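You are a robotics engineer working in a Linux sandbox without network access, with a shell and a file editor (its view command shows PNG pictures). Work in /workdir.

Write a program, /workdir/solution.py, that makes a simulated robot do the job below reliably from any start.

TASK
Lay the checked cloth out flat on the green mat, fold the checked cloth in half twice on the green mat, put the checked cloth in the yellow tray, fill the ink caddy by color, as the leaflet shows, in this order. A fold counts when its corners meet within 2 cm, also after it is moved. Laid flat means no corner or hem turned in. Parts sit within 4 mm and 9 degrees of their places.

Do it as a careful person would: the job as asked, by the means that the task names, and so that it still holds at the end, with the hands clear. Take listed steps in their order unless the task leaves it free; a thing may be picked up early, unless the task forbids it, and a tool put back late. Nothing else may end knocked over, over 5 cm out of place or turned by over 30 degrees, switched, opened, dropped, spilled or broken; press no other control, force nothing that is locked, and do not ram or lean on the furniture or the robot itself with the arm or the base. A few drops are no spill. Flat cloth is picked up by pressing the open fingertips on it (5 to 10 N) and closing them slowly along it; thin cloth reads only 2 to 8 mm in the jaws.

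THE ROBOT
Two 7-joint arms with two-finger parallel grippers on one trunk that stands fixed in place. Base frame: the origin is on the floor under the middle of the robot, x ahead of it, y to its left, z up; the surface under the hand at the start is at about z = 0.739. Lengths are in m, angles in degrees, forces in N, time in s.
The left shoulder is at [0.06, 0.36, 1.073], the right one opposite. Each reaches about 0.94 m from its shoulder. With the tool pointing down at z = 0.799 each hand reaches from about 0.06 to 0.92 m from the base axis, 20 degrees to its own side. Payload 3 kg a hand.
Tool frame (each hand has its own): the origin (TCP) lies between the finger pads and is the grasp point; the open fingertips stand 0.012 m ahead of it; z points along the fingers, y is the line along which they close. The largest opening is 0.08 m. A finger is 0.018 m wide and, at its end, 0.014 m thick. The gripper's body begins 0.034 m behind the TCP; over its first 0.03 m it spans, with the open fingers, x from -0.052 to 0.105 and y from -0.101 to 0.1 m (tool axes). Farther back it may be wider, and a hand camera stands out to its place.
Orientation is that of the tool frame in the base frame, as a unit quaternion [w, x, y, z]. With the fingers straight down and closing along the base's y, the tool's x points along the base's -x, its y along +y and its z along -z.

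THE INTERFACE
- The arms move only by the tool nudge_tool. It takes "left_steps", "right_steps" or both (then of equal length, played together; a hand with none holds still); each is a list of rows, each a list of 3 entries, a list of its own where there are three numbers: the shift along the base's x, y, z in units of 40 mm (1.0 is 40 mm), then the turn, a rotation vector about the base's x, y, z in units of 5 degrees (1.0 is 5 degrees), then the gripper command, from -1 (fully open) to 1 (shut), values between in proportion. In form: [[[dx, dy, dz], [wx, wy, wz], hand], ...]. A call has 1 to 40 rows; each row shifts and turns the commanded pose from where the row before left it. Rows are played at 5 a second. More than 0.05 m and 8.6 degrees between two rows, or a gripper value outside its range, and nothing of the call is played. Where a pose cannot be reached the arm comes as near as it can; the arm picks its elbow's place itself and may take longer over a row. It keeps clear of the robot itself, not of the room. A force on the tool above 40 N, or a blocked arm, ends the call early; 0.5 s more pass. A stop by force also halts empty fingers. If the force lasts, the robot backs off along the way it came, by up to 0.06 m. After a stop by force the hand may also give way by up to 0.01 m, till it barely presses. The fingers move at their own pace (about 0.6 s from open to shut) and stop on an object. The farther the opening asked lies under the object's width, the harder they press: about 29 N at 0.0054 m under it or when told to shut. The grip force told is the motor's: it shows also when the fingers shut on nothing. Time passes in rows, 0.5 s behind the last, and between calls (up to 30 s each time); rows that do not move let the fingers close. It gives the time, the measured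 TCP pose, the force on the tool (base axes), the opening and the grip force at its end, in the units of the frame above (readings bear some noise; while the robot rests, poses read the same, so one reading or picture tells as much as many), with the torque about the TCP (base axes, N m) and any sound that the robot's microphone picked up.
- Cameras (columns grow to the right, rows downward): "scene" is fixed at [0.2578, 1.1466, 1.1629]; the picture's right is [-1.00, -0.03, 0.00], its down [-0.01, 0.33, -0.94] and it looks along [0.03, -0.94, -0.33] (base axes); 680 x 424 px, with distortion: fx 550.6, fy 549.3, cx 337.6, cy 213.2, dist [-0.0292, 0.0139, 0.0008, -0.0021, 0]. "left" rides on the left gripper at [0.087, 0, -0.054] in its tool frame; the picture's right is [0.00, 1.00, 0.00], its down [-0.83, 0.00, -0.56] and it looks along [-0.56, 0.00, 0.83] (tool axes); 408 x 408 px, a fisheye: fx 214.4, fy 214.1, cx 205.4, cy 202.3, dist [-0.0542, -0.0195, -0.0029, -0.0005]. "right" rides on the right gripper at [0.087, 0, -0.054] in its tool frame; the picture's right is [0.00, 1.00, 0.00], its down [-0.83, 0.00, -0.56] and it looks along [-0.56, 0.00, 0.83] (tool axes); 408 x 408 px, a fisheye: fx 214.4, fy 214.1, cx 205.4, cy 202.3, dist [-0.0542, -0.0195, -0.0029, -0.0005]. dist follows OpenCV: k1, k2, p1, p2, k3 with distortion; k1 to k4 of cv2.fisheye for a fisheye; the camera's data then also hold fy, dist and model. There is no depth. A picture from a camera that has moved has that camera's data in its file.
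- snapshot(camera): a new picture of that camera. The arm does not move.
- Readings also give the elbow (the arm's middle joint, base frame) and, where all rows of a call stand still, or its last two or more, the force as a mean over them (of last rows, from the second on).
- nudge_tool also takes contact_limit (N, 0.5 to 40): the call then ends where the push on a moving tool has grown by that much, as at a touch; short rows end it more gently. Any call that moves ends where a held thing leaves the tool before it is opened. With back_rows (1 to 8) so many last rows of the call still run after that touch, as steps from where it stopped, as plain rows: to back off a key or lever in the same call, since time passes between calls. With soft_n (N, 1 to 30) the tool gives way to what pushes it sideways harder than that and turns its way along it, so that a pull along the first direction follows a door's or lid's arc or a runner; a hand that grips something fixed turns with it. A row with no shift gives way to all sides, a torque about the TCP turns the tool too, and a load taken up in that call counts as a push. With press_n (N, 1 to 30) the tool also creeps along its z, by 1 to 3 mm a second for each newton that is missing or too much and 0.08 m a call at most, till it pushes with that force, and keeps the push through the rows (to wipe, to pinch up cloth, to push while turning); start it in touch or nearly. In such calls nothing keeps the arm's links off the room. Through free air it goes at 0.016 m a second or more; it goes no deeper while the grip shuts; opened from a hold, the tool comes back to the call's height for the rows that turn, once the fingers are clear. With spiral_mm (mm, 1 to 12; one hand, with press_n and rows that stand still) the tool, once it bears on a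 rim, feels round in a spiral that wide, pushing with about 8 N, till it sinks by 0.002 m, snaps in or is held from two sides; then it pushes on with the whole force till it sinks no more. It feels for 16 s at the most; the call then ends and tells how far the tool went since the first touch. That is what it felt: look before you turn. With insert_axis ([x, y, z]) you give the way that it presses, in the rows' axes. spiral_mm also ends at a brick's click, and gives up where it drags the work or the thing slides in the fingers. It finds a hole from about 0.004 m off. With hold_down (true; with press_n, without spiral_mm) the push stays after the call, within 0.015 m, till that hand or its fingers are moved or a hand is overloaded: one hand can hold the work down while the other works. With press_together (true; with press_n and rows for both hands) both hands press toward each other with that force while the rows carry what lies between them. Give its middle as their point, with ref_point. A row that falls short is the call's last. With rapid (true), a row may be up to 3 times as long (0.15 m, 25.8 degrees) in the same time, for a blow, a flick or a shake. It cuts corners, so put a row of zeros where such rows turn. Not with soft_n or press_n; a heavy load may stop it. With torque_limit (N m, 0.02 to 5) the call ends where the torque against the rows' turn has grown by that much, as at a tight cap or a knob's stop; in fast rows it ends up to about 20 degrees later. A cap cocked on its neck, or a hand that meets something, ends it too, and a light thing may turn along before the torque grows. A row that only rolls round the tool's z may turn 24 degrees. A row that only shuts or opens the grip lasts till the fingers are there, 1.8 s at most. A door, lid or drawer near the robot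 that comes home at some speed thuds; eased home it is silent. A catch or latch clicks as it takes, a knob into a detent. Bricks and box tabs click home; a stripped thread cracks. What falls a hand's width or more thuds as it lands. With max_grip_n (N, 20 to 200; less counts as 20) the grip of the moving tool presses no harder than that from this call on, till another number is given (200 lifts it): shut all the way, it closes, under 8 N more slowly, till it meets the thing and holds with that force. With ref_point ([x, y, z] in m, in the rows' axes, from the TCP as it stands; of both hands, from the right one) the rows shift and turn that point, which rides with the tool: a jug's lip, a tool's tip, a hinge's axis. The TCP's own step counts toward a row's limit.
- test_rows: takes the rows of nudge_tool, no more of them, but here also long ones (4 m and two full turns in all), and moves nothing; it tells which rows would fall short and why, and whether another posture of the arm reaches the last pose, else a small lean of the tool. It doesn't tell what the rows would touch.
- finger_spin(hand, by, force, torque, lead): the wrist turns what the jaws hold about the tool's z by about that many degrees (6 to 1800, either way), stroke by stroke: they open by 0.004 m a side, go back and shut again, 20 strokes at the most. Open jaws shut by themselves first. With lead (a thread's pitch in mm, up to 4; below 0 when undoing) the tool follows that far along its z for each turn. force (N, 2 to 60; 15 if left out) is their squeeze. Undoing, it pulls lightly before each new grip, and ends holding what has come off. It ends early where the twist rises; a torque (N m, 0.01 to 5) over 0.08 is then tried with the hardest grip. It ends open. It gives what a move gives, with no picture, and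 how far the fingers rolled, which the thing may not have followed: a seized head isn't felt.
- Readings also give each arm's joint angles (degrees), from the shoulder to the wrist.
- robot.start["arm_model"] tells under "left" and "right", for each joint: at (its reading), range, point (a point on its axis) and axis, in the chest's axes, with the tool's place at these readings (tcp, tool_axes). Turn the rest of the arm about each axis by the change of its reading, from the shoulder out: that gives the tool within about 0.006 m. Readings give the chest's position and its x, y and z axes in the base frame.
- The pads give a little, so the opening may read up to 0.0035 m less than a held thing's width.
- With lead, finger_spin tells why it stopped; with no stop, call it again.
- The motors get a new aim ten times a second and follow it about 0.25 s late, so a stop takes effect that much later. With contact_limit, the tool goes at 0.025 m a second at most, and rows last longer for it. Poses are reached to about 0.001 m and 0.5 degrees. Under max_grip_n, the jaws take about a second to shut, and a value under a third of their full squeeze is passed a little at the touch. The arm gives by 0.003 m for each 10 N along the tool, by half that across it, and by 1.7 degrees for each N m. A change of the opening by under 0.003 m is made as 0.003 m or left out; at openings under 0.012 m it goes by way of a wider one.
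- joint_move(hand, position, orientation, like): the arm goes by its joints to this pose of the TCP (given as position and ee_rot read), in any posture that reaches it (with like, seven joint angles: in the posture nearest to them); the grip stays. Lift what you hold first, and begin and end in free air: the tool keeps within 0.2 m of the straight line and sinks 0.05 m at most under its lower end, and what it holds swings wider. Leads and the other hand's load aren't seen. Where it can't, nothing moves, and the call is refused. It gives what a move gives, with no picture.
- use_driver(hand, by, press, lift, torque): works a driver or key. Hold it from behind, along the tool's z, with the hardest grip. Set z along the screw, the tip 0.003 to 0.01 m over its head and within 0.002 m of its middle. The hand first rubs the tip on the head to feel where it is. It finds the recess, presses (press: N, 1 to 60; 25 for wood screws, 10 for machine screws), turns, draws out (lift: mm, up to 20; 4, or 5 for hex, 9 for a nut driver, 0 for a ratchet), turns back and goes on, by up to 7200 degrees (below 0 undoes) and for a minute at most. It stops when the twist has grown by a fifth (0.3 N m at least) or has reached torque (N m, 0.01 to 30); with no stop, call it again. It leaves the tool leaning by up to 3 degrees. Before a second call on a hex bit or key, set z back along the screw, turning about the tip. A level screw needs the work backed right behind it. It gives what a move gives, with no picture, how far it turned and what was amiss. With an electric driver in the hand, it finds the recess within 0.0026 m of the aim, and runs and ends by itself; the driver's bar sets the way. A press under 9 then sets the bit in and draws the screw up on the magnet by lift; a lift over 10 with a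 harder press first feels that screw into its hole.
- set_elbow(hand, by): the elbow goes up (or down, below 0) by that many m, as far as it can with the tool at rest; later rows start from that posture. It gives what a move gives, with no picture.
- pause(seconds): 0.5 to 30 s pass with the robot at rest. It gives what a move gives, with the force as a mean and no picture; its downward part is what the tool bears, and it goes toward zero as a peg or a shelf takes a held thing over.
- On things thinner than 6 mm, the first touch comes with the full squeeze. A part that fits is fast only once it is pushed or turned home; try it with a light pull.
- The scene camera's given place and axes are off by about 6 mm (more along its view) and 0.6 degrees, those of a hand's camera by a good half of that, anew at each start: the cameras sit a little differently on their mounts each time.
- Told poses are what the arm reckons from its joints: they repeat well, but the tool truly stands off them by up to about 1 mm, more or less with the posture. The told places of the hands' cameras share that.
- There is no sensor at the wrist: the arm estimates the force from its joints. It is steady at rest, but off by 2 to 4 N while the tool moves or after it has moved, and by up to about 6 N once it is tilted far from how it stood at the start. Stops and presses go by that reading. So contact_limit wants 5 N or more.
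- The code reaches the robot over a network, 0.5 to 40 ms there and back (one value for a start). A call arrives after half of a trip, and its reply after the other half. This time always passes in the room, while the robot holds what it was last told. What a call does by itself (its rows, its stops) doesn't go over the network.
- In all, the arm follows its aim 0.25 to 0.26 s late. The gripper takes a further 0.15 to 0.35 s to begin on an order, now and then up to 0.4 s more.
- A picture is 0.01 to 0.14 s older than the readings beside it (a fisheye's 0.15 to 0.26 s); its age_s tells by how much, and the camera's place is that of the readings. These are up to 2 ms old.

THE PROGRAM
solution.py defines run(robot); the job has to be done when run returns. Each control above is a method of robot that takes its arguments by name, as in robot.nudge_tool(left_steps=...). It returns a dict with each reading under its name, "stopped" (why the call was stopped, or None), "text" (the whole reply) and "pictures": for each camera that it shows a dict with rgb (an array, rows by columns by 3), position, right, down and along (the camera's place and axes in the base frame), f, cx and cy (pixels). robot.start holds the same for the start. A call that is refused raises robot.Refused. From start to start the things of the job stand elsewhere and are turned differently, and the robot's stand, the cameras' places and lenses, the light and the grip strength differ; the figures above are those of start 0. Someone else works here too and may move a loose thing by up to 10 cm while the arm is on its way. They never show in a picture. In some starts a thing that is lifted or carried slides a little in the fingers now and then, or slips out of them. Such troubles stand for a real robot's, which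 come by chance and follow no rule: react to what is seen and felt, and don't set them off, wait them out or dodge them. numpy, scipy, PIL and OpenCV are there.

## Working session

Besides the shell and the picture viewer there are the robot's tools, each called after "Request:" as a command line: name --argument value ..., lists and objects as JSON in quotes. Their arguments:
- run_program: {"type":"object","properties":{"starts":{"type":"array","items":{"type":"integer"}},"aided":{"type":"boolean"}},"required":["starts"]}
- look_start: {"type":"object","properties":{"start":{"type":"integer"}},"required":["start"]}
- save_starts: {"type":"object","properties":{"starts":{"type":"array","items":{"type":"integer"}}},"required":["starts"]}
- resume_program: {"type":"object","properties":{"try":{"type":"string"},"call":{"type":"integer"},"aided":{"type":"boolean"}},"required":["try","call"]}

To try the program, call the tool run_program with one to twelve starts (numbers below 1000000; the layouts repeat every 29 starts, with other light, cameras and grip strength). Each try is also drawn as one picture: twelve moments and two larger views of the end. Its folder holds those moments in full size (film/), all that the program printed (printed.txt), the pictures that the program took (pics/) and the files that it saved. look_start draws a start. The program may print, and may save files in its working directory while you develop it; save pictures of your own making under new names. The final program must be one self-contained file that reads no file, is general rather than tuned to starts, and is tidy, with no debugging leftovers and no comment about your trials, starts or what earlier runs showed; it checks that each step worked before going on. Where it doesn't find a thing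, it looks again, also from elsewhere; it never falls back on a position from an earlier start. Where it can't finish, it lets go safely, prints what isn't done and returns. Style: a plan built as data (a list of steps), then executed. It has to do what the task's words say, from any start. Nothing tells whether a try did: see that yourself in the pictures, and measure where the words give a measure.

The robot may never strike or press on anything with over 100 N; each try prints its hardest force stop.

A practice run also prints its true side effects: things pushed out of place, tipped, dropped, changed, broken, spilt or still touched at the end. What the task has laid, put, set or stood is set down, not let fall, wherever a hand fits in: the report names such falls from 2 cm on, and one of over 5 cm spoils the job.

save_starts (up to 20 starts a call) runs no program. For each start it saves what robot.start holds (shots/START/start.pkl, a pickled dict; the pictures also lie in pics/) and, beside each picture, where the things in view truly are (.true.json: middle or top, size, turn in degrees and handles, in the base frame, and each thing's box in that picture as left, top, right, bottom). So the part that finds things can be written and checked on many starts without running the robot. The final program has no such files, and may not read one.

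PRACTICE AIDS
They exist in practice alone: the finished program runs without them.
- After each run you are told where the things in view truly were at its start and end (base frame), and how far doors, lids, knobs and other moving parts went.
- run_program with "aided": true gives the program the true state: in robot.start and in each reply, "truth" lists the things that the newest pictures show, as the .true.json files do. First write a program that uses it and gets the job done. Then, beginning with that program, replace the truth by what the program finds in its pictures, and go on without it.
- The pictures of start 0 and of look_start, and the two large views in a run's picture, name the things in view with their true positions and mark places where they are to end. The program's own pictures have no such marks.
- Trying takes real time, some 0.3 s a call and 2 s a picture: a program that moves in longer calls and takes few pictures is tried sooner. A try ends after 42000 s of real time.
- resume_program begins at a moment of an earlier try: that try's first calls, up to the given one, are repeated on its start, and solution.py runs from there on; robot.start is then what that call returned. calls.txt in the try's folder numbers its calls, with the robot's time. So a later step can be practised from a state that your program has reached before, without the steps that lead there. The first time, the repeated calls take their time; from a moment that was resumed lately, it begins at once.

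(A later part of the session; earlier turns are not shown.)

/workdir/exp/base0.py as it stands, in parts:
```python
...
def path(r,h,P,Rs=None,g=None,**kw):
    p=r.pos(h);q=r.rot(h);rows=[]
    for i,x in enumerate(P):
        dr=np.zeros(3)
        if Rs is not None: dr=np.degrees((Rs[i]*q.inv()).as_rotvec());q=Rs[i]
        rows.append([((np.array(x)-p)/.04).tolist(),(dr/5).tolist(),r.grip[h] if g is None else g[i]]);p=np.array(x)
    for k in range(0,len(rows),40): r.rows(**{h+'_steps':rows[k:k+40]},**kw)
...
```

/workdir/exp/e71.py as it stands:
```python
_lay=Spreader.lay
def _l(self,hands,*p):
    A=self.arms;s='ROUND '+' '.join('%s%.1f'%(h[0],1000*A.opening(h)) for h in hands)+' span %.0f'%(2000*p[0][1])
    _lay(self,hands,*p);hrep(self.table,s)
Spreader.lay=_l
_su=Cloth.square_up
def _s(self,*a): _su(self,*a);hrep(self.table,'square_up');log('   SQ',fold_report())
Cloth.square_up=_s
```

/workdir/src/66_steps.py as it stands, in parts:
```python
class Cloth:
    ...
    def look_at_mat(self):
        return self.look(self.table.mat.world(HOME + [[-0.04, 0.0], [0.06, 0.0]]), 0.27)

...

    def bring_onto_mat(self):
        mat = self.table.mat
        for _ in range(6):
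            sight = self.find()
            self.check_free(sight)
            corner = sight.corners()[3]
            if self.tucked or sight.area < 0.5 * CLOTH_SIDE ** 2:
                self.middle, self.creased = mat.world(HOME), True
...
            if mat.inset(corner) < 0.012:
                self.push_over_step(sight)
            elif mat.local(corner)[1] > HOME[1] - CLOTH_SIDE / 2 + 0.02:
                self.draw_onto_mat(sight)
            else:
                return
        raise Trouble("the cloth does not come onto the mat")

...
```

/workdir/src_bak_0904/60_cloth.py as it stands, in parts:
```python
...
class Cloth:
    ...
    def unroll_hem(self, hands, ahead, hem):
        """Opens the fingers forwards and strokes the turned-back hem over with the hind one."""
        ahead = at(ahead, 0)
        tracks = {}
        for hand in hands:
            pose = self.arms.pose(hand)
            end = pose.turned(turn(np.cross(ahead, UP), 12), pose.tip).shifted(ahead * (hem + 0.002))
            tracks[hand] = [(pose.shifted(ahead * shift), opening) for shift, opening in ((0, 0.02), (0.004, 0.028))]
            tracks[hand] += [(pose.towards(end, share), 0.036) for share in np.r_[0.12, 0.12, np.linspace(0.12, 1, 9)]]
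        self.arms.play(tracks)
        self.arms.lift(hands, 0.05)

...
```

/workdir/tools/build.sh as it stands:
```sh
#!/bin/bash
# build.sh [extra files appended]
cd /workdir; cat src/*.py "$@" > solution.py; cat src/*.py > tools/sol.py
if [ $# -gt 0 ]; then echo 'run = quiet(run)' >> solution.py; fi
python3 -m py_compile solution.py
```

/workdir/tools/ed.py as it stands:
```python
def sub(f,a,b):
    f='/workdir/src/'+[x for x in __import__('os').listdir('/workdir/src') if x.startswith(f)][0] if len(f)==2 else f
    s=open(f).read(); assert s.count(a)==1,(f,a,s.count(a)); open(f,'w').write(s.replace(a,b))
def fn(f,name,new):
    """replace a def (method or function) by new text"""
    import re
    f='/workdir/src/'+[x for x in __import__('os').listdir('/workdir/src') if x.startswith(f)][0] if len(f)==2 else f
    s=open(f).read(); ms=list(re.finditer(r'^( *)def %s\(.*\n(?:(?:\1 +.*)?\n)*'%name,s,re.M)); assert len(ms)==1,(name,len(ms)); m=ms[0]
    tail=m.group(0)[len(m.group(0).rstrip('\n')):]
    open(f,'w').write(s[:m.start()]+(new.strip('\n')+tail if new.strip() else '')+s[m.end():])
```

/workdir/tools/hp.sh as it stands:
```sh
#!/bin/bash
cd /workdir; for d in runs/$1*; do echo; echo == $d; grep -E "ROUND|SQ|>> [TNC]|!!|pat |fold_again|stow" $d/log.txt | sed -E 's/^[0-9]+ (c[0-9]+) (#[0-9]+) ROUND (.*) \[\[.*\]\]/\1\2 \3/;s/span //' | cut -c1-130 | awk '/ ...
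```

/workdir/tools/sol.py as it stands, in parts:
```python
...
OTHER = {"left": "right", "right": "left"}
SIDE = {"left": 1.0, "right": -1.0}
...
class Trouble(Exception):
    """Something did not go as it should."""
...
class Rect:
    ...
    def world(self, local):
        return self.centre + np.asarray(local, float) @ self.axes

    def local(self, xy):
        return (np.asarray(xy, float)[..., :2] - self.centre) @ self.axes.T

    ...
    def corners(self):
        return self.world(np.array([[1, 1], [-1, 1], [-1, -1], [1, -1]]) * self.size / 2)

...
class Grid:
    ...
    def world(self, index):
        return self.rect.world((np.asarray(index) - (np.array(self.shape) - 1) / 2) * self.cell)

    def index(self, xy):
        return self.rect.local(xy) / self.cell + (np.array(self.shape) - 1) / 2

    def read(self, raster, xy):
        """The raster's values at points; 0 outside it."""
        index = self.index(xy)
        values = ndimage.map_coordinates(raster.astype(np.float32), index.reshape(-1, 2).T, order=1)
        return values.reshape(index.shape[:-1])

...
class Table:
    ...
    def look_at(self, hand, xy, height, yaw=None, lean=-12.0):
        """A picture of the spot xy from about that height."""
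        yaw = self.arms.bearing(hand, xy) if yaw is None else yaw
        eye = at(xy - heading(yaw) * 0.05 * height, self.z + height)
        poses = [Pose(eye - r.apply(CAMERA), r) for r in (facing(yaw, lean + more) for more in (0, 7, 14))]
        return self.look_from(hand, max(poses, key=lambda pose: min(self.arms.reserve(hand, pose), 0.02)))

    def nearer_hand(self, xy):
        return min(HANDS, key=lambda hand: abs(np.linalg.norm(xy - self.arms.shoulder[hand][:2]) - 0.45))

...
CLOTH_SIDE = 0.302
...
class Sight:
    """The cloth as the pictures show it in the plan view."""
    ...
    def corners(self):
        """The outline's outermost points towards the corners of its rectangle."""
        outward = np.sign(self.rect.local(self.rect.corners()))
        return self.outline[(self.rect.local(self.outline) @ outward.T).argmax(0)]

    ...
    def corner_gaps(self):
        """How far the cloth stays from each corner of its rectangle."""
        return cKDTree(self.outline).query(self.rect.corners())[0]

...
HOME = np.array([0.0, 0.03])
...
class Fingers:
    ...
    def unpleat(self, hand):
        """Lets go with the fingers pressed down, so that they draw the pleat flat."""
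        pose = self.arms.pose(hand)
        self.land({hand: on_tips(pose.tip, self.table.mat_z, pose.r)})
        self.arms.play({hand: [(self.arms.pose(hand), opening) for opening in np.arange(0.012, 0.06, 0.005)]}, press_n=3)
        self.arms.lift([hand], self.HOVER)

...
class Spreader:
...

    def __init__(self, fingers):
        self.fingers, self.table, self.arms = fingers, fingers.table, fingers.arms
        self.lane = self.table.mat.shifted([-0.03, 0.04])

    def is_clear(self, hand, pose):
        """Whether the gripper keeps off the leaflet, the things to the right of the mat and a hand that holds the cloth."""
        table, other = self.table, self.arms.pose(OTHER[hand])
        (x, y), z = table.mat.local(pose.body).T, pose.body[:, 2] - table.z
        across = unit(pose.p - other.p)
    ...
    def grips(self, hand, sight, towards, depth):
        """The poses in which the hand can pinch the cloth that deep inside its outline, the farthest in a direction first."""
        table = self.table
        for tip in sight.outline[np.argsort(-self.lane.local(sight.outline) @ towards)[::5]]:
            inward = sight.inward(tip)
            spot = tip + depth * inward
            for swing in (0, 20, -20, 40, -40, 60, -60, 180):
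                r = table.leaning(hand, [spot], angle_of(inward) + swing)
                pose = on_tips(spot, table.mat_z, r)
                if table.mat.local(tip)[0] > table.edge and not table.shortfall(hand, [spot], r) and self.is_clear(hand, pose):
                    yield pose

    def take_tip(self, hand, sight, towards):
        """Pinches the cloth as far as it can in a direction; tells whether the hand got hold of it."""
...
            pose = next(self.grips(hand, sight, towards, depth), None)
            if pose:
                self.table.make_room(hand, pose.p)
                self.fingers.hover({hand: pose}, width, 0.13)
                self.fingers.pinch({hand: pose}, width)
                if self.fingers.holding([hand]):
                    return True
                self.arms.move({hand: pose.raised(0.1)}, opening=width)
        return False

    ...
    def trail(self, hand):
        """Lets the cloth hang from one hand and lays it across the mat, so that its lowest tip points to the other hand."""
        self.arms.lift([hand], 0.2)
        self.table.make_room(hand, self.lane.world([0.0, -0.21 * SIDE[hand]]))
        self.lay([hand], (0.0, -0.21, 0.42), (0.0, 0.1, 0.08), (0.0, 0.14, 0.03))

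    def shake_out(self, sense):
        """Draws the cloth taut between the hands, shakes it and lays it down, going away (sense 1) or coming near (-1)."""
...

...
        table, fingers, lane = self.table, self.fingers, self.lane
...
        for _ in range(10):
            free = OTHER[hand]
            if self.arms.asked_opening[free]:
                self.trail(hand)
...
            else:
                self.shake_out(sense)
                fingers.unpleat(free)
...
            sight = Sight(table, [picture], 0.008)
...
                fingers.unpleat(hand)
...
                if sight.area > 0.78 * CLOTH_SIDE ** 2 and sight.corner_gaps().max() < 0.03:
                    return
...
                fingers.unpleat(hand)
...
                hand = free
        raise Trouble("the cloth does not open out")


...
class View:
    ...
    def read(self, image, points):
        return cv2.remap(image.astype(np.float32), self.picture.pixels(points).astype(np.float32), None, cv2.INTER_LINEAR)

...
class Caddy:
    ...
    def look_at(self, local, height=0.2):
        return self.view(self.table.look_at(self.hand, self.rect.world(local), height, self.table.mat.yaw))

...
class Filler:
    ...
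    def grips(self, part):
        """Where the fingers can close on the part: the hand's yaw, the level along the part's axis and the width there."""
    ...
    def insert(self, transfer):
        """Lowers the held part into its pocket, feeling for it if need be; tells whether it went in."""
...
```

```bash
cd /workdir && python3 - <<'EOF'
import sys; sys.path.insert(0,'tools')
from ed import *
sub('63','"""Opens out a crumpled cloth: each round takes it by the two tips that hung lowest, shakes it and lays it on the mat."""','"""Passes a crumpled cloth from hand to hand by its lowest tip, until it hangs by two neighbouring corners."""')
sub('63','''        for hand in hands:
            self.fingers.unpleat(hand)
''','')
sub('63','"""Lets the cloth hang from one hand and lays it lengthwise across the mat."""','"""Lets the cloth hang from one hand and lays it across the mat, so that its lowest tip points to the other hand."""')
sub('63','np.argsort(-sight.outline @ towards)','np.argsort(-self.lane.local(sight.outline) @ towards)')
fn('63','turn_round','''    def spread(self, sight, look_at_mat):
        table, fingers, lane = self.table, self.fingers, self.lane
        hand, sense = table.nearer_hand(sight.middle), -1
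        self.take_tip(hand, sight, [0, SIDE[hand]])
        for _ in range(10):
            free = OTHER[hand]
            if self.arms.asked_opening[free]:
                self.trail(hand)
                towards = [0, SIDE[free]]
            else:
                self.shake_out(sense)
                fingers.unpleat(free)
                sense = -sense
                towards = [sense, 0]
            picture = table.look_at(free, lane.world([0.0, 0.17 * SIDE[free]]), 0.27, lane.yaw - 90 * SIDE[free])
            sight = Sight(table, [picture], 0.008)
            if sight.area > 0.56 * CLOTH_SIDE ** 2:
                fingers.unpleat(hand)
                sight = look_at_mat()
                if sight.area > 0.78 * CLOTH_SIDE ** 2 and sight.corner_gaps().max() < 0.03:
                    return
                self.take_tip(hand, sight, [sense, SIDE[hand]])
                towards = [sense, SIDE[free]]
            elif not any(self.grips(free, sight, towards, self.BITES[0][0])):
                fingers.unpleat(hand)
            if self.take_tip(free, sight, towards):
                hand = free
        raise Trouble("the cloth does not open out")
''')
sub('63','for depth, width in ((0.032, 0.05), (0.045, 0.07)):','for depth, width in self.BITES:')
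sub('63','''two neighbouring corners."""

''','''two neighbouring corners."""
    BITES = ((0.032, 0.05), (0.045, 0.07))

''')
s=open('src/66_steps.py').read()
i=s.index('    def open_out');j=s.index('    def bring_onto_mat')
s=s[:i]+s[j:]
s=s.replace('''                return self.open_out(sight)
''','''                self.middle, self.creased = mat.world(HOME), True
                return Spreader(self.fingers).spread(sight, self.look_at_mat)
''')
open('src/66_steps.py','w').write(s)
EOF
tools/build.sh exp/dev.py exp/devh.py exp/devc.py exp/e47.py exp/e71.py exp/e52.py; cat exp/e52.py
```

```text
_mp=make_plan
def make_plan(r):
    p=_mp(r);p=p[:5]+p[-1:]
    for s in p: s.attempts=1
    return p
```

Request:
run_program --starts '[4,15,20,33]' --aided true

```text
start 4: the program ran to its end; ended at 900 s after 437 calls; force stops 1, the hardest at 40 N; side effects: none; picture: runs/150_start4/film.png
truly, at the start (base frame, m): checked cloth middle [0.459, 0.283, 0.761], its own corners [[0.43, 0.4, 0.743], [0.415, 0.201, 0.745], [0.528, 0.315, 0.743], [0.445, 0.331, 0.752]], 25% lying open; green mat top [0.61, -0.038, 0.744], turned -83.0 degrees; yellow tray top [0.729, 0.317, 0.746], turned -102.0 degrees; pink ink cube middle [0.5, -0.355, 0.753], turned -6.0 degrees; pink dauber middle [0.592, -0.385, 0.768], turned -74.0 degrees; pink ink refill middle [0.61, -0.32, 0.772], turned -174.0 degrees; yellow ink cube middle [0.474, -0.425, 0.753], turned 15.0 degrees; yellow dauber middle [0.569, -0.329, 0.768], turned -80.0 degrees; yellow ink refill middle [0.499, -0.478, 0.772], turned 162.0 degrees; blue ink cube middle [0.558, -0.269, 0.753], turned 104.0 degrees; blue dauber middle [0.641, -0.384, 0.768], turned 95.0 degrees; blue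 ink refill middle [0.518, -0.402, 0.772], turned 6.0 degrees; oak ink caddy middle [0.744, -0.349, 0.753], turned -83.0 degrees; yellow tray middle [0.729, 0.317, 0.756], turned -102.0 degrees; folded blue baby t-shirt middle [0.537, 0.552, 0.771]; folded blue baby t-shirt middle [0.532, 0.546, 0.752]
truly, at the end (base frame, m): checked cloth middle [0.575, -0.005, 0.752], its own corners [[0.436, 0.122, 0.761], [0.499, -0.137, 0.745], [0.713, -0.14, 0.763], [0.627, 0.102, 0.746]], 77% lying open; green mat top [0.61, -0.038, 0.744], turned -83.0 degrees; yellow tray top [0.729, 0.317, 0.746], turned -102.0 degrees; pink ink cube middle [0.5, -0.355, 0.753], turned -6.0 degrees; pink dauber middle [0.592, -0.385, 0.768], turned -74.0 degrees; pink ink refill middle [0.61, -0.32, 0.772], turned -174.0 degrees; yellow ink cube middle [0.474, -0.425, 0.753], turned 15.0 degrees; yellow dauber middle [0.569, -0.329, 0.768], turned -80.0 degrees; yellow ink refill middle [0.499, -0.478, 0.772], turned 162.0 degrees; blue ink cube middle [0.558, -0.269, 0.753], turned 104.0 degrees; blue dauber middle [0.641, -0.384, 0.768], turned 95.0 degrees; blue ink refill middle [0.518, -0.402, 0.772], turned 6.0 degrees; folded blue baby t-shirt middle [0.537, 0.552, 0.771]; folded blue baby t-shirt middle [0.532, 0.546, 0.752]; yellow tray middle [0.729, 0.317, 0.756], turned -102.0 degrees
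Trouble: the cloth does not open out
Not done: lay the cloth out flat on the mat
Not done: fold the cloth in half
Not done: fold the cloth in half again
Not done: put the cloth in the tray

start 15: the program ran to its end; ended at 572 s after 272 calls; force stops 1, the hardest at 40 N; side effects: none; picture: runs/150_start15/film.png
truly, at the start (base frame, m): checked cloth middle [0.547, 0.201, 0.765], its own corners [[0.527, 0.331, 0.75], [0.519, 0.13, 0.749], [0.642, 0.208, 0.747], [0.578, 0.262, 0.747]], 26% lying open; green mat top [0.688, -0.1, 0.749], turned -86.0 degrees; yellow tray top [0.824, 0.239, 0.751], turned -95.0 degrees; pink ink cube middle [0.557, -0.442, 0.757], turned 174.0 degrees; pink dauber middle [0.677, -0.5, 0.773], turned -111.0 degrees; pink ink refill middle [0.663, -0.362, 0.777], turned -86.0 degrees; yellow ink cube middle [0.575, -0.513, 0.757], turned -66.0 degrees; yellow dauber middle [0.609, -0.378, 0.773], turned -64.0 degrees; yellow ink refill middle [0.675, -0.407, 0.777], turned -60.0 degrees; blue ink cube middle [0.546, -0.364, 0.757], turned -92.0 degrees; blue dauber middle [0.627, -0.434, 0.773], turned -62.0 degrees; blue ink refill middle [0.638, -0.322, 0.777], turned -125.0 degrees; yellow tray middle [0.824, 0.239, 0.761], turned -95.0 degrees
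truly, at the end (base frame, m): checked cloth middle [0.636, -0.068, 0.757], its own corners [[0.526, 0.083, 0.756], [0.529, -0.203, 0.754], [0.79, -0.173, 0.759], [0.716, 0.023, 0.765]], 63% lying open; green mat top [0.688, -0.1, 0.749], turned -86.0 degrees; yellow tray top [0.824, 0.239, 0.751], turned -95.0 degrees; pink ink cube middle [0.557, -0.442, 0.757], turned 174.0 degrees; pink dauber middle [0.677, -0.5, 0.773], turned -111.0 degrees; pink ink refill middle [0.663, -0.362, 0.777], turned -86.0 degrees; yellow ink cube middle [0.575, -0.513, 0.757], turned -66.0 degrees; yellow dauber middle [0.609, -0.378, 0.773], turned -64.0 degrees; yellow ink refill middle [0.675, -0.407, 0.777], turned -60.0 degrees; blue ink cube middle [0.546, -0.364, 0.757], turned -92.0 degrees; blue dauber middle [0.627, -0.434, 0.773], turned -62.0 degrees; blue ink refill middle [0.638, -0.322, 0.777], turned -125.0 degrees; folded blue baby t-shirt middle [0.645, 0.493, 0.775]; folded blue baby t-shirt middle [0.64, 0.486, 0.756]
Trouble: the cloth does not open out
Not done: lay the cloth out flat on the mat
Not done: fold the cloth in half
Not done: fold the cloth in half again
Not done: put the cloth in the tray

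start 20: the program ran to its end; ended at 152 s after 76 calls; force stops 0; side effects: none; picture: runs/150_start20/film.png
truly, at the start (base frame, m): checked cloth middle [0.365, -0.148, 0.772], its own corners [[0.359, -0.089, 0.749], [0.354, -0.134, 0.746], [0.391, -0.185, 0.747], [0.411, -0.096, 0.746]], 22% lying open; green mat top [0.472, -0.456, 0.747], turned -86.0 degrees; yellow tray top [0.594, -0.098, 0.749], turned -84.0 degrees; pink ink cube middle [0.314, -0.757, 0.756], turned 128.0 degrees; pink dauber middle [0.401, -0.723, 0.771], turned -113.0 degrees; pink ink refill middle [0.326, -0.813, 0.775], turned 95.0 degrees; yellow ink cube middle [0.376, -0.866, 0.756], turned -80.0 degrees; yellow dauber middle [0.467, -0.869, 0.771], turned 129.0 degrees; yellow ink refill middle [0.474, -0.804, 0.775], turned 166.0 degrees; blue ink cube middle [0.314, -0.697, 0.756], turned 89.0 degrees; blue dauber middle [0.461, -0.751, 0.771], turned -101.0 degrees; blue ink refill middle [0.33, -0.9, 0.775], turned 113.0 degrees; folded blue baby t-shirt middle [0.429, 0.137, 0.774]; folded blue baby t-shirt middle [0.424, 0.13, 0.755]; oak ink caddy middle [0.589, -0.774, 0.756], turned -86.0 degrees; ink caddy leaflet middle [0.809, -0.489, 0.878], turned -95.0 degrees
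truly, at the end (base frame, m): checked cloth middle [0.47, -0.327, 0.758], its own corners [[0.421, -0.311, 0.771], [0.428, -0.305, 0.761], [0.402, -0.405, 0.748], [0.421, -0.262, 0.753]], 20% lying open; green mat top [0.472, -0.456, 0.747], turned -86.0 degrees; yellow tray top [0.594, -0.098, 0.749], turned -84.0 degrees; pink ink cube middle [0.314, -0.757, 0.756], turned 128.0 degrees; pink dauber middle [0.401, -0.723, 0.771], turned -113.0 degrees; pink ink refill middle [0.326, -0.813, 0.775], turned 95.0 degrees; yellow ink cube middle [0.376, -0.866, 0.756], turned -80.0 degrees; yellow dauber middle [0.467, -0.869, 0.771], turned 129.0 degrees; yellow ink refill middle [0.474, -0.804, 0.775], turned 166.0 degrees; blue ink cube middle [0.314, -0.697, 0.756], turned 89.0 degrees; blue dauber middle [0.461, -0.751, 0.771], turned -101.0 degrees; blue ink refill middle [0.33, -0.9, 0.775], turned 113.0 degrees; folded blue baby t-shirt middle [0.429, 0.137, 0.774]; folded blue baby t-shirt middle [0.424, 0.13, 0.755]; oak ink caddy middle [0.589, -0.774, 0.756], turned -86.0 degrees
Trouble: a hand cannot reach its goal
Not done: lay the cloth out flat on the mat
Not done: fold the cloth in half
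Not done: fold the cloth in half again
Not done: put the cloth in the tray

start 33: the program ran to its end; ended at 581 s after 326 calls; force stops 0; side effects: none; picture: runs/150_start33/film.png
truly, at the start (base frame, m): checked cloth middle [0.459, 0.283, 0.761], its own corners [[0.43, 0.4, 0.743], [0.415, 0.201, 0.745], [0.528, 0.315, 0.743], [0.445, 0.331, 0.752]], 25% lying open; green mat top [0.61, -0.038, 0.744], turned -83.0 degrees; yellow tray top [0.729, 0.317, 0.746], turned -102.0 degrees; pink ink cube middle [0.5, -0.355, 0.753], turned -6.0 degrees; pink dauber middle [0.592, -0.385, 0.768], turned -74.0 degrees; pink ink refill middle [0.61, -0.32, 0.772], turned -174.0 degrees; yellow ink cube middle [0.474, -0.425, 0.753], turned 15.0 degrees; yellow dauber middle [0.569, -0.329, 0.768], turned -80.0 degrees; yellow ink refill middle [0.499, -0.478, 0.772], turned 162.0 degrees; blue ink cube middle [0.558, -0.269, 0.753], turned 104.0 degrees; blue dauber middle [0.641, -0.384, 0.768], turned 95.0 degrees; blue ink refill middle [0.518, -0.402, 0.772], turned 6.0 degrees; oak ink caddy middle [0.744, -0.349, 0.753], turned -83.0 degrees; yellow tray middle [0.729, 0.317, 0.756], turned -102.0 degrees; ink caddy leaflet middle [0.929, -0.032, 0.875], turned -89.0 degrees
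truly, at the end (base frame, m): checked cloth middle [0.728, 0.32, 0.758], its own corners [[0.647, 0.265, 0.753], [0.717, 0.299, 0.765], [0.661, 0.266, 0.759], [0.65, 0.297, 0.747]], 19% lying open; green mat top [0.61, -0.038, 0.744], turned -83.0 degrees; yellow tray top [0.729, 0.317, 0.746], turned -102.0 degrees; pink ink cube middle [0.5, -0.355, 0.753], turned -6.0 degrees; pink dauber middle [0.592, -0.385, 0.768], turned -74.0 degrees; pink ink refill middle [0.61, -0.32, 0.772], turned -174.0 degrees; yellow ink cube middle [0.474, -0.425, 0.753], turned 15.0 degrees; yellow dauber middle [0.569, -0.329, 0.768], turned -80.0 degrees; yellow ink refill middle [0.499, -0.478, 0.772], turned 162.0 degrees; blue ink cube middle [0.558, -0.269, 0.753], turned 104.0 degrees; blue dauber middle [0.641, -0.384, 0.768], turned 95.0 degrees; blue ink refill middle [0.518, -0.402, 0.772], turned 6.0 degrees; folded blue baby t-shirt middle [0.537, 0.552, 0.771]; folded blue baby t-shirt middle [0.532, 0.546, 0.752]; yellow tray middle [0.729, 0.317, 0.756], turned -102.0 degrees
```

```bash
cd /workdir && tools/hp.sh 150
```

```text
== runs/150_start15
c45#14 l3.9 -420 0.32 | c61#17 l3.7 r3.5 301 0.35 | c84#21 l2.9 r3.4 151 0.4 | c106#25 l2.9 r4.2 165 0.34 | c129#29 l2.7 r4.1 337 0.22 | c151#33 l2.7 r5.0 208 0.21 | c173#37 l3.5 r5.0 209 0.24 | c198#41 l3.1 r6.6 235 0.23 | c220#45 l3.3 r6.3 216 0.25 | c243#49 l3.2 r2.5 194 0.57 |    !! 525.5 spread._w.unpleat stopped in row 5 (left hand): the force on the tool passed its limit at 40 N (the readings are from 
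>> Trouble: the cloth does not open out
>> Not done: lay the cloth out flat on the mat
>> Not done: fold the cloth in half
>> Not done: fold the cloth in half again
>> Not done: put the cloth in the tray

== runs/150_start20
c43#14 r5.0 -420 0.21 |    !! 127.5 draw.move.glide left hand out of reach, approached as far as the arm can: row 9 (row 9: the arm is stretched; short by
   !! 128.2 draw.move.glide left hand out of reach, approached as far as the arm can: row 1 (row 1: the arm is stretched; short by
   !! 128.9 draw.move.glide left hand out of reach, approached as far as the arm can: row 1 (row 1: the arm is stretched; short by
>> Trouble: a hand cannot reach its goal
>> Not done: lay the cloth out flat on the mat
>> Not done: fold the cloth in half
>> Not done: fold the cloth in half again
>> Not done: put the cloth in the tray

== runs/150_start33
c45#14 l5.2 -420 0.29 | c62#17 l5.2 r3.7 249 0.27 | c84#21 l2.2 r3.7 248 0.5 | c107#25 l2.2 r3.0 213 0.82 |    SQ sides [296, 297, 301, 297]
438 c243 #55 pat HALF [[-7,-13,-5],[18,-18,1]] top 12 0.52
499 c278 #64 fold_again ALL4 79 [[59,-46,-2],[42,-66,-1],[62,-49,3]] x686 top 22 0.26
573 c320 #74 stow ALL4 79 [[-48,-44,-6],[-65,-16,-18],[-61,-48,-12]] x578 top 35 0.19

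== runs/150_start4
c44#14 l4.3 -420 0.34 | c61#17 l4.3 r2.9 256 0.41 | c84#21 l2.4 r2.9 202 0.71 | c127#29 l2.9 r2.2 237 0.7 | c170#37 l2.6 r2.4 231 0.71 | c212#45 l2.4 r1.7 243 0.71 |    !! 468.0 spread._w.unpleat stopped in row 5 (right hand): the force on the tool passed its limit at 40 N (the readings are from
c256#53 l3.1 r2.6 243 0.71 | c299#61 l2.6 r2.4 224 0.72 | c343#69 l2.2 r2.4 256 0.75 | c388#77 l2.4 r2.2 231 0.73 | >> Trouble: the cloth does not open out
>> Not done: lay the cloth out flat on the mat
>> Not done: fold the cloth in half
>> Not done: fold the cloth in half again
>> Not done: put the cloth in the tray
```

```bash
cd /workdir && wc -l src/*.py && cat tools/build.sh && cat tools/fs.sh && cat tools/lg.sh && ls runs | tail -15
```

```text
    34 src/00_head.py
   173 src/10_geometry.py
    76 src/20_camera.py
   140 src/30_arms.py
   260 src/40_table.py
   120 src/50_sight.py
   179 src/60_cloth.py
   106 src/63_heap.py
   272 src/66_steps.py
   328 src/70_parts.py
   486 src/80_caddy.py
    58 src/90_plan.py
  2232 total
#!/bin/bash
# build.sh [extra files appended]
cd /workdir; cat src/*.py "$@" > solution.py; cat src/*.py > tools/sol.py
if [ $# -gt 0 ]; then echo 'run = quiet(run)' >> solution.py; fi
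python3 -m py_compile solution.py
#!/bin/bash
cd /workdir; for d in runs/$1*; do echo "${d#runs/}: $(grep -E "pat HALF|fold_again|stow|>> (Tr|Not)" $d/log.txt | grep -v '!!' | head -${2:-8} | sed -E 's/^[0-9]+ c[0-9]+ #[0-9]+ //; s/ALL4 //; s/ 0\.[0-9]+$//;s/pat HALF/H/;s/fold_again/Q/;s/stow/T/;s/ x[0-9-]+//;s/\],\[/ /g;s/\[\[/(/;s/\]\]/)/' | cut -c1-70 | paste -sd'|')"; done
#!/bin/bash
cd /workdir; for d in runs/$1*; do echo == $d; grep -v ^survey $d/log.txt | grep -E "${2:-.}" | cut -c1-170; done
146_start33
146_start4
147_start15
148_start15
148_start20
148_start4
148_start49
149_start15
149_start20
149_start4
149_start44
150_start15
150_start20
150_start33
150_start4
```

```bash
cd /workdir && cat src/66_steps.py src/90_plan.py
```

```text
class Cloth:
    """The steps of the job that concern the cloth."""
    SPOTS = ((-0.07, 0.34), (-0.05, 0.0), (-0.07, 0.55), (-0.07, -0.25))
    TRAY_SPOTS = ((0.15, 0.34), (0.05, 0.42), (0.22, 0.48), (0.1, 0.2))

    def __init__(self, table):
        self.table, self.arms, self.fingers = table, table.arms, Fingers(table)
        self.middle = self.folded = self.tray = None
        self.laundry_edge = -np.inf
        self.creased = self.tucked = False

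    def look(self, spots, height=0.22, thickness=0.002, hand=None):
        hand = hand or self.table.nearer_hand(np.mean(spots, 0))
        return Sight(self.table, [self.table.look_at(hand, xy, height, self.table.mat.yaw) for xy in spots], thickness)

    def find(self):
        """Looks for the loose cloth where it should be or is likely to be, until it is seen from right above."""
        mat = self.table.mat
        for spot in ([] if self.middle is None else [self.middle]) + list(mat.world(self.SPOTS)):
            with suppress(Trouble):
                for _ in range(3):
                    sight = self.look([spot + 0.02 * mat.axes[0]], 0.3)
                    self.middle = sight.middle
                    if np.linalg.norm(sight.middle - spot) < 0.07:
                        return sight
                    spot = sight.middle
        raise Trouble("the cloth is not to be seen")

    def look_at_mat(self):
        return self.look(self.table.mat.world(HOME + [[-0.04, 0.0], [0.06, 0.0]]), 0.27)

    def lies_on_mat(self, sight, size, slack):
        """Whether the cloth lies on the mat as a full rectangle of about that size."""
        return (np.abs(np.sort(sight.rect.size) - size).max() < slack and sight.corner_gaps().max() < slack + 0.005
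                and self.table.mat.inset(sight.outline).min() > 0)

    def is_flat(self):
        """Cloth that has been crumpled keeps its creases, and lies a little smaller for them."""
        sight, shrinkage = self.look_at_mat(), 0.007 * self.creased
        self.tucked = self.creased and sight.area < 0.88 * CLOTH_SIDE ** 2
        return self.lies_on_mat(sight, CLOTH_SIDE - shrinkage, 0.01 + shrinkage)

    def is_halved(self):
        return self.lies_on_mat(self.look_at_folded(), [CLOTH_SIDE / 2, CLOTH_SIDE - 0.005], 0.01)

    def is_quartered(self):
        return self.lies_on_mat(self.look_at_folded(), CLOTH_SIDE / 2, 0.014)

    def is_stowed(self):
        self.find_tray()
        sight = self.look([self.tray.centre], 0.22, 0.008)
        return self.tray.inset(sight.outline).min() > -0.01 and sight.rect.size.max() < CLOTH_SIDE / 2 + 0.03

    def look_at_folded(self):
        """Finds the folded cloth anew. Its frame runs along the first fold and has that on its left."""
        spots = [[-0.1, 0.0], [0.1, 0.0]] if self.folded.size[0] > 0.2 else [[0.0, 0.0]]
        sight = self.look(self.folded.world(spots), 0.22, 0.005)
        self.folded = sight.rect.seen_along(self.folded.yaw)
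        return sight

    def push_over_step(self, sight):
        """Pushes the spread cloth's leading hem onto the mat. The hem climbs the mat's edge only if it meets it aslant."""
        table, mat = self.table, self.table.mat
        near, far = sight.corners()[2:]
        hem = Rect(far, sight.rect.size, angle_of(far - near))
        yaw = hem.yaw if mat.inset(far) > 0.003 else mat.yaw + 14
        frames = [hem, Rect(far, hem.size, yaw), Rect(far - mat.axes[1] * (0.028 - mat.inset(far)), hem.size, yaw)]
        short_of_mat = max(0.043 + 0.18 * np.sin(np.radians(yaw - mat.yaw)), 0.08)
        spots = [frame.world([-0.13, short_of_mat]) for frame in frames]
        hand, rs = table.stance(spots, [hem.yaw + 90])
        table.make_room(hand, spots[-1])
        self.fingers.slide({hand: [on_tips(xy, table.z, turn(UP, frame.yaw - hem.yaw) * r)
                                   for xy, frame, r in zip(spots, frames, rs)]}, 0.07, squeeze=0.005)

    def draw_onto_mat(self, sight):
        """Slides the spread cloth by its leading corner past the tray and onto the mat, as far as one hand reaches."""
        table, mat, hem = self.table, self.table.mat, sight.far_hem()
        inward = np.array([-0.016, 0.007])
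        start = mat.local(sight.corners()[3] + inward @ hem.axes)
        goal = HOME + inward + np.array([0.5, -0.5]) * CLOTH_SIDE - [0.06, 0.0]
        bend = np.array([min(start[0], goal[0] - 0.05), min(start[1], goal[1] + 0.03)])
        spots = mat.world([*np.linspace(start, bend, 4), goal])
        skews = max(wrap(hem.yaw - mat.yaw), 0) * np.array([1.0, 0.7, 0.4, 0.1, 0.1])
        for count in range(len(spots), 1, -1):
            hand, rs = table.stance(spots[:count], [mat.yaw + 90])
            if all(r.apply(UP)[2] < -0.98 for r in rs):
                break
        table.make_room(hand, min(spots[:count], key=lambda xy: SIDE[hand] * xy[1]))
        self.fingers.slide({hand: [on_tips(xy, table.mat_z, turn(UP, skew) * r) for xy, skew, r in zip(spots, skews, rs)]})
        self.middle = spots[count - 1] + np.array([-0.12, 0.15]) @ mat.axes

    def square_up(self, sight):
        """Draws the spread cloth taut and to its place on the mat by its two far corners."""
        table, mat, hem = self.table, self.table.mat, sight.far_hem()
        ways = {}
        for hand, corner in zip(HANDS, sight.corners()[[0, 3]]):
            inward = np.array([-0.025, -0.03 * SIDE[hand]])
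            start = corner + inward @ hem.axes
            goal = mat.world(HOME + inward + np.array([1, SIDE[hand]]) * (CLOTH_SIDE / 2 + 0.002))
            _, (r, _) = table.stance([goal, start], [mat.yaw - SIDE[hand] * yaw for yaw in (35, 60, 90)], [hand])
            ways[hand] = [on_tips(start, table.mat_z, turn(UP, hem.yaw - mat.yaw) * r), on_tips(goal, table.mat_z, r)]
        table.travel({hand: way[0].shifted([0, 0.05 * SIDE[hand], 0.12]) for hand, way in ways.items()})
        self.fingers.slide(ways)

    def pull_taut(self, diagonal):
        """Slides two opposite corners of the spread cloth apart."""
        table, sight, ways = self.table, self.look_at_mat(), {}
        corners = sight.corners()[diagonal]
        for hand, corner in zip(HANDS, corners):
            outward = unit(corner - corners.mean(0))
            spots = [corner + 0.018 * sight.inward(corner), corners.mean(0) + outward * (CLOTH_SIDE / np.sqrt(2) - 0.014)]
            _, (r, _) = table.stance(spots, [angle_of(outward) + swing for swing in (0, 40, -40)], [hand])
            ways[hand] = [on_tips(xy, table.mat_z, r) for xy in spots]
        table.travel({hand: way[0].shifted([0, 0.02 * SIDE[hand], 0.12]) for hand, way in ways.items()})
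        self.fingers.slide(ways, 0.004)

    def check_free(self, sight):
        """Raises Trouble where the laundry that the cloth leant on has come along with it."""
        if len(sight.at_laundry):
            edge = self.table.mat.local(sight.at_laundry)[:, 1].max()
            self.laundry_edge = max(edge, self.laundry_edge)
            if edge < self.laundry_edge - 0.05:
                raise Trouble("the cloth is caught in the laundry")

    def bring_onto_mat(self):
        mat = self.table.mat
        for _ in range(6):
            sight = self.find()
            self.check_free(sight)
            corner = sight.corners()[3]
            if self.tucked or sight.area < 0.5 * CLOTH_SIDE ** 2:
                self.middle, self.creased = mat.world(HOME), True
                return Spreader(self.fingers).spread(sight, self.look_at_mat)
            if mat.inset(corner) < 0.012:
                self.push_over_step(sight)
            elif mat.local(corner)[1] > HOME[1] - CLOTH_SIDE / 2 + 0.02:
                self.draw_onto_mat(sight)
            else:
                return
        raise Trouble("the cloth does not come onto the mat")

    def lay_flat(self):
        self.bring_onto_mat()
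        if self.creased:
            for diagonal in ([0, 2], [1, 3]) * 2:
                self.pull_taut(diagonal)
        self.square_up(self.look_at_mat())

    def fold_once(self):
        """Lifts the cloth by its middle line, so that the halves hang together, and lays it down trailing."""
        table, fingers, mat = self.table, self.fingers, self.table.mat
        piece = self.look_at_mat().rect
        lane = Rect(mat.world(HOME + [np.clip(0.565 - mat.centre[0], -0.015, 0.065), 0.0]), MAT_SIZE, mat.yaw)
        self.folded = Rect(lane.world([-0.03, 0.0]), np.array([1.0, 0.5]) * CLOTH_SIDE, lane.yaw + 90)
        aside = {hand: 0.086 * SIDE[hand] for hand in HANDS}
        upright = {hand: table.leaning(hand, lane.world([[x, aside[hand]] for x in (-0.1, 0.1)]),
                                       lane.yaw - 90 * SIDE[hand], 10.0) for hand in HANDS}

        def pose(hand, frame, along, height):
            return on_tips(frame.world([along, aside[hand]]), table.mat_z + height,
                           turn(UP, frame.yaw - lane.yaw) * upright[hand])

        table.travel({hand: pose(hand, piece, 0, 0.13).shifted([0, 0.06 * SIDE[hand], 0]) for hand in HANDS}, PLEAT_WIDTH)
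        halfway = {hand: Sight(table, [self.arms.picture(hand)]).halfway(piece, aside[hand]) for hand in HANDS}
        grips = {hand: pose(hand, piece, halfway[hand] + PLEAT_LEAD[hand], 0) for hand in HANDS}
        fingers.hover(grips, PLEAT_WIDTH)
        fingers.pinch(grips, PLEAT_WIDTH)
        fingers.draw({hand: pose(hand, piece, 0.02, 0.08) for hand in HANDS})
        fingers.draw({hand: pose(hand, lane, 0.11, 0.16) for hand in HANDS})
        fingers.carry({hand: [pose(hand, lane, along, np.interp(along, [-0.08, 0.04, 0.12], [0.008, 0.115, 0.138]))
                              for along in np.linspace(0.1, -0.1, 23)] for hand in HANDS})
        fingers.let_go(HANDS, -lane.axes[0])
        fingers.pat(lane.world([[-0.108, y] for y in np.linspace(0.12, -0.12, 4)]), lane.yaw, 2)

    def choose_hold(self, goals):
        """The easiest way to take an end at the table's edge: the hold, the lane to take it in and the tilt at its goals.

        Goals gives, for a hold and the end's frame, the poses to be reached under each tilt, the best tilt first.
        """
        table, options = self.table, []
        for hand, yaw, lean, lane in product(HANDS, (90, -90), (0, -12), np.linspace(-0.09, 0.09, 7)):
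            hold, end = Hold(hand, yaw, lean), table.mat.shifted([table.edge - OVERHANG, lane])
            takes = [hold.pose(end, 0.0, table.z + height, 30, FULL_OPENING) for height in (-0.03, 0.1)]
            for rank, (tilt, poses) in enumerate(goals(hold, end).items()):
                reserve = self.arms.reserve(hand, *takes, *poses)
                strain = (200 * max(0.015 - reserve, 0) - 3 * min(reserve, 0.04) + 0.5 * rank - 0.04 * lean
                          + 2 * abs(lane) + abs(self.arms.twist(hand, takes[0])) / 2000
                          + (yaw > 0 and lane < -0.06))
                options.append((strain, hold, lane, tilt))
        return min(options, key=lambda option: option[0])[1:]

    def over_edge(self, sight, end, overhang, lane, yaws):
        """Slides the cloth so that a frame on its end stands out over the table's edge; gives that frame as it then is."""
        table = self.table
        outline, middle, swing = end.local(sight.outline), end.local(sight.middle), self.folded.yaw - end.yaw
        goal = table.mat.shifted([table.edge - overhang, lane])
        for force in (5, 7, 9):
            self.fingers.turn_about(end.shifted(middle), goal.shifted(middle), yaws, force)
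            self.folded = Rect(goal.world(middle), self.folded.size, goal.yaw + swing)
            sight = self.look([goal.world(middle + [0.02, 0.0])], 0.24, 0.004)
            end = sight.follow(goal.shifted(middle), goal.world(outline[outline[:, 0] > 0.05])).shifted(-middle)
            if abs(goal.local(end.centre)[0]) < 0.005 and abs(wrap(end.yaw - goal.yaw)) < 5:
                return end
        raise Trouble("the cloth does not slide to the table's edge")

    def fold_again(self):
        """Turns the strip's right end to the table's edge, takes it there and lays it on the other end."""
        table, fingers, aside = self.table, self.fingers, -0.005
        z = table.mat_z + RELEASE_HEIGHT
        hold, lane, tilt = self.choose_hold(lambda hold, end: {
            tilt: [hold.pose(end, CLOTH_SIDE + 0.02, z, tilt, 0.04)] for tilt in (-34, -26, -18, -10, -2)})
        sight = self.look_at_folded()
        hind, length = sight.extent(self.folded, aside)[0], np.ptp(sight.extent(self.folded, -0.055))
        end = self.over_edge(sight, self.folded.shifted([hind, aside]), OVERHANG, lane, (90, -90))
        bite = fingers.take_overhang(hold, end, OVERHANG + 0.001, 2)
        hand, goal = hold.hand, end.shifted([length - bite, -0.002])
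        start, laid = self.arms.pose(hand), hold.pose(goal, 0.0, z, tilt)
        fingers.carry({hand: [start.towards(laid, share).raised(0.09 * np.sin(np.pi * share))
                              for share in np.sin(np.linspace(0.1, np.pi / 2, 28)) ** 2]})
        self.arms.play({hand: [(hold.pose(goal, opening, z, tilt, opening), opening)
                               for opening in np.linspace(0.012, 0.06, 11).repeat(2)]})
        self.arms.lift([hand], 0.05)
        self.folded = Rect(end.world([0.75 * CLOTH_SIDE, -aside]), np.full(2, CLOTH_SIDE / 2), end.yaw)

    def find_tray(self):
        """Looks for the tray where it was last or is likely to be, and then once more from right above it."""
        table = self.table
        for spot in ([self.tray.centre] if self.tray else []) + list(table.mat.world(self.TRAY_SPOTS)):
            hand = table.nearer_hand(spot)
            tray = tray_in(table, table.look_at(hand, spot, 0.24 if self.tray else 0.3, table.mat.yaw))
            if tray and (not self.tray or np.linalg.norm(tray.centre - spot) > 0.02):
                tray = tray_in(table, table.look_at(hand, tray.centre, 0.22, table.mat.yaw))
            if tray:
                self.tray = tray.seen_along(table.mat.yaw)
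                return
        raise Trouble("the tray is not to be seen")

    def into_tray(self, hold):
        """The way along the tray's diagonal on which the hanging packet comes to lie in it."""
        diagonal = Rect(self.tray.centre, self.tray.size, self.tray.yaw + 45)
        return [hold.pose(diagonal, along, self.table.z + TRAY_FLOOR + np.interp(along, *TRAY_WAY.T),
                          np.interp(along, [-0.06, -0.02], [20, 40]))
                for along in np.linspace(TRAY_WAY[-1, 0], TRAY_WAY[0, 0], 18)]

    def stow(self):
        """Turns the packet's loose corners to the table's edge, takes them there and lays the packet trailing into the tray."""
        table, fingers, arms = self.table, self.fingers, self.arms
        floor = table.z + TRAY_FLOOR
        self.find_tray()
        hold, lane, tilt = self.choose_hold(lambda hold, end: {20: self.into_tray(hold)[::17]})
        sight = self.look_at_folded()
        corner = Rect(self.folded.corners()[3], self.folded.size, self.folded.yaw + 135)
        end = self.over_edge(sight, corner, CORNER_OVERHANG, lane, (90, -90, 0, 180))
        fingers.take_overhang(hold, end, CORNER_OVERHANG + 0.006, 4)
        hand = hold.hand
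        for along, height in ((0.03, 0.07), (0.06, 0.14), (0.13, 0.22)):
            fingers.draw({hand: hold.pose(end, along, floor + height, 40)})
        for _ in range(3):
            fingers.draw({hand: self.into_tray(hold)[0].raised(0.06)})
            tray = tray_in(table, arms.picture(hand))
            if not tray or np.linalg.norm(tray.centre - self.tray.centre) < 0.015:
                break
            self.tray = tray.seen_along(self.tray.yaw)
        fingers.draw({hand: self.into_tray(hold)[0]})
        fingers.carry({hand: self.into_tray(hold)})
        diagonal = Rect(self.tray.centre, self.tray.size, self.tray.yaw + 45)
        arms.play({hand: [(hold.pose(diagonal, TRAY_WAY[0, 0] - 0.7 * opening, floor + 0.012 + 0.3 * opening, tilt, opening), opening)
                          for opening in np.linspace(0.012, 0.036, 6)]})
        arms.lift([hand], 0.05)



# ---------------------------------------------------------------- the plan

@dataclass
class Step:
    """A step of the job: what it is to bring about, how it is done and checked, and how the hands let go if it fails."""
    goal: str
    act: Callable
    holds: Callable
    attempts: int
    let_go: Callable = lambda: None
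    spoils_last: bool = False


def make_plan(robot):
    table = Table(Arms(robot))
    cloth, filler = Cloth(table), Filler(table)
    release = cloth.fingers.release
    return [
        Step("find the mat and the table's edge", table.survey, lambda: table.edge is not None, 3),
        Step("lay the cloth out flat on the mat", cloth.lay_flat, cloth.is_flat, 4, release),
        Step("fold the cloth in half", cloth.fold_once, cloth.is_halved, 5, release, spoils_last=True),
        Step("fold the cloth in half again", cloth.fold_again, cloth.is_quartered, 4, release, spoils_last=True),
        Step("put the cloth in the tray", cloth.stow, cloth.is_stowed, 3, release, spoils_last=True),
        Step("fill the ink caddy by colour", filler.fill, filler.caddy.is_filled, 14, filler.release),
        Step("take the hands clear", table.withdraw, table.hands_clear, 2),
    ]


def execute(plan, troubles):
    """Does the steps in order; after a failure it goes on from the last result that still holds. Gives the steps left."""
    def attempt(action):
        try:
            return action()
        except troubles as trouble:
            print(f"Trouble: {trouble}")

    done = 0
    while done < len(plan) and plan[done].attempts:
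        step = plan[done]
        step.attempts -= 1
        attempt(step.act)
        attempt(step.let_go)
        if attempt(step.holds):
            print(f"Done: {step.goal}")
            done += 1
        else:
            while plan[done].spoils_last and not attempt(plan[done - 1].holds):
                done -= 1
    return plan[done:]


def run(robot):
    *job, retreat = make_plan(robot)
    troubles = (Trouble, robot.Refused)
    for step in execute(job, troubles) + execute([retreat], troubles):
        print(f"Not done: {step.goal}")
```

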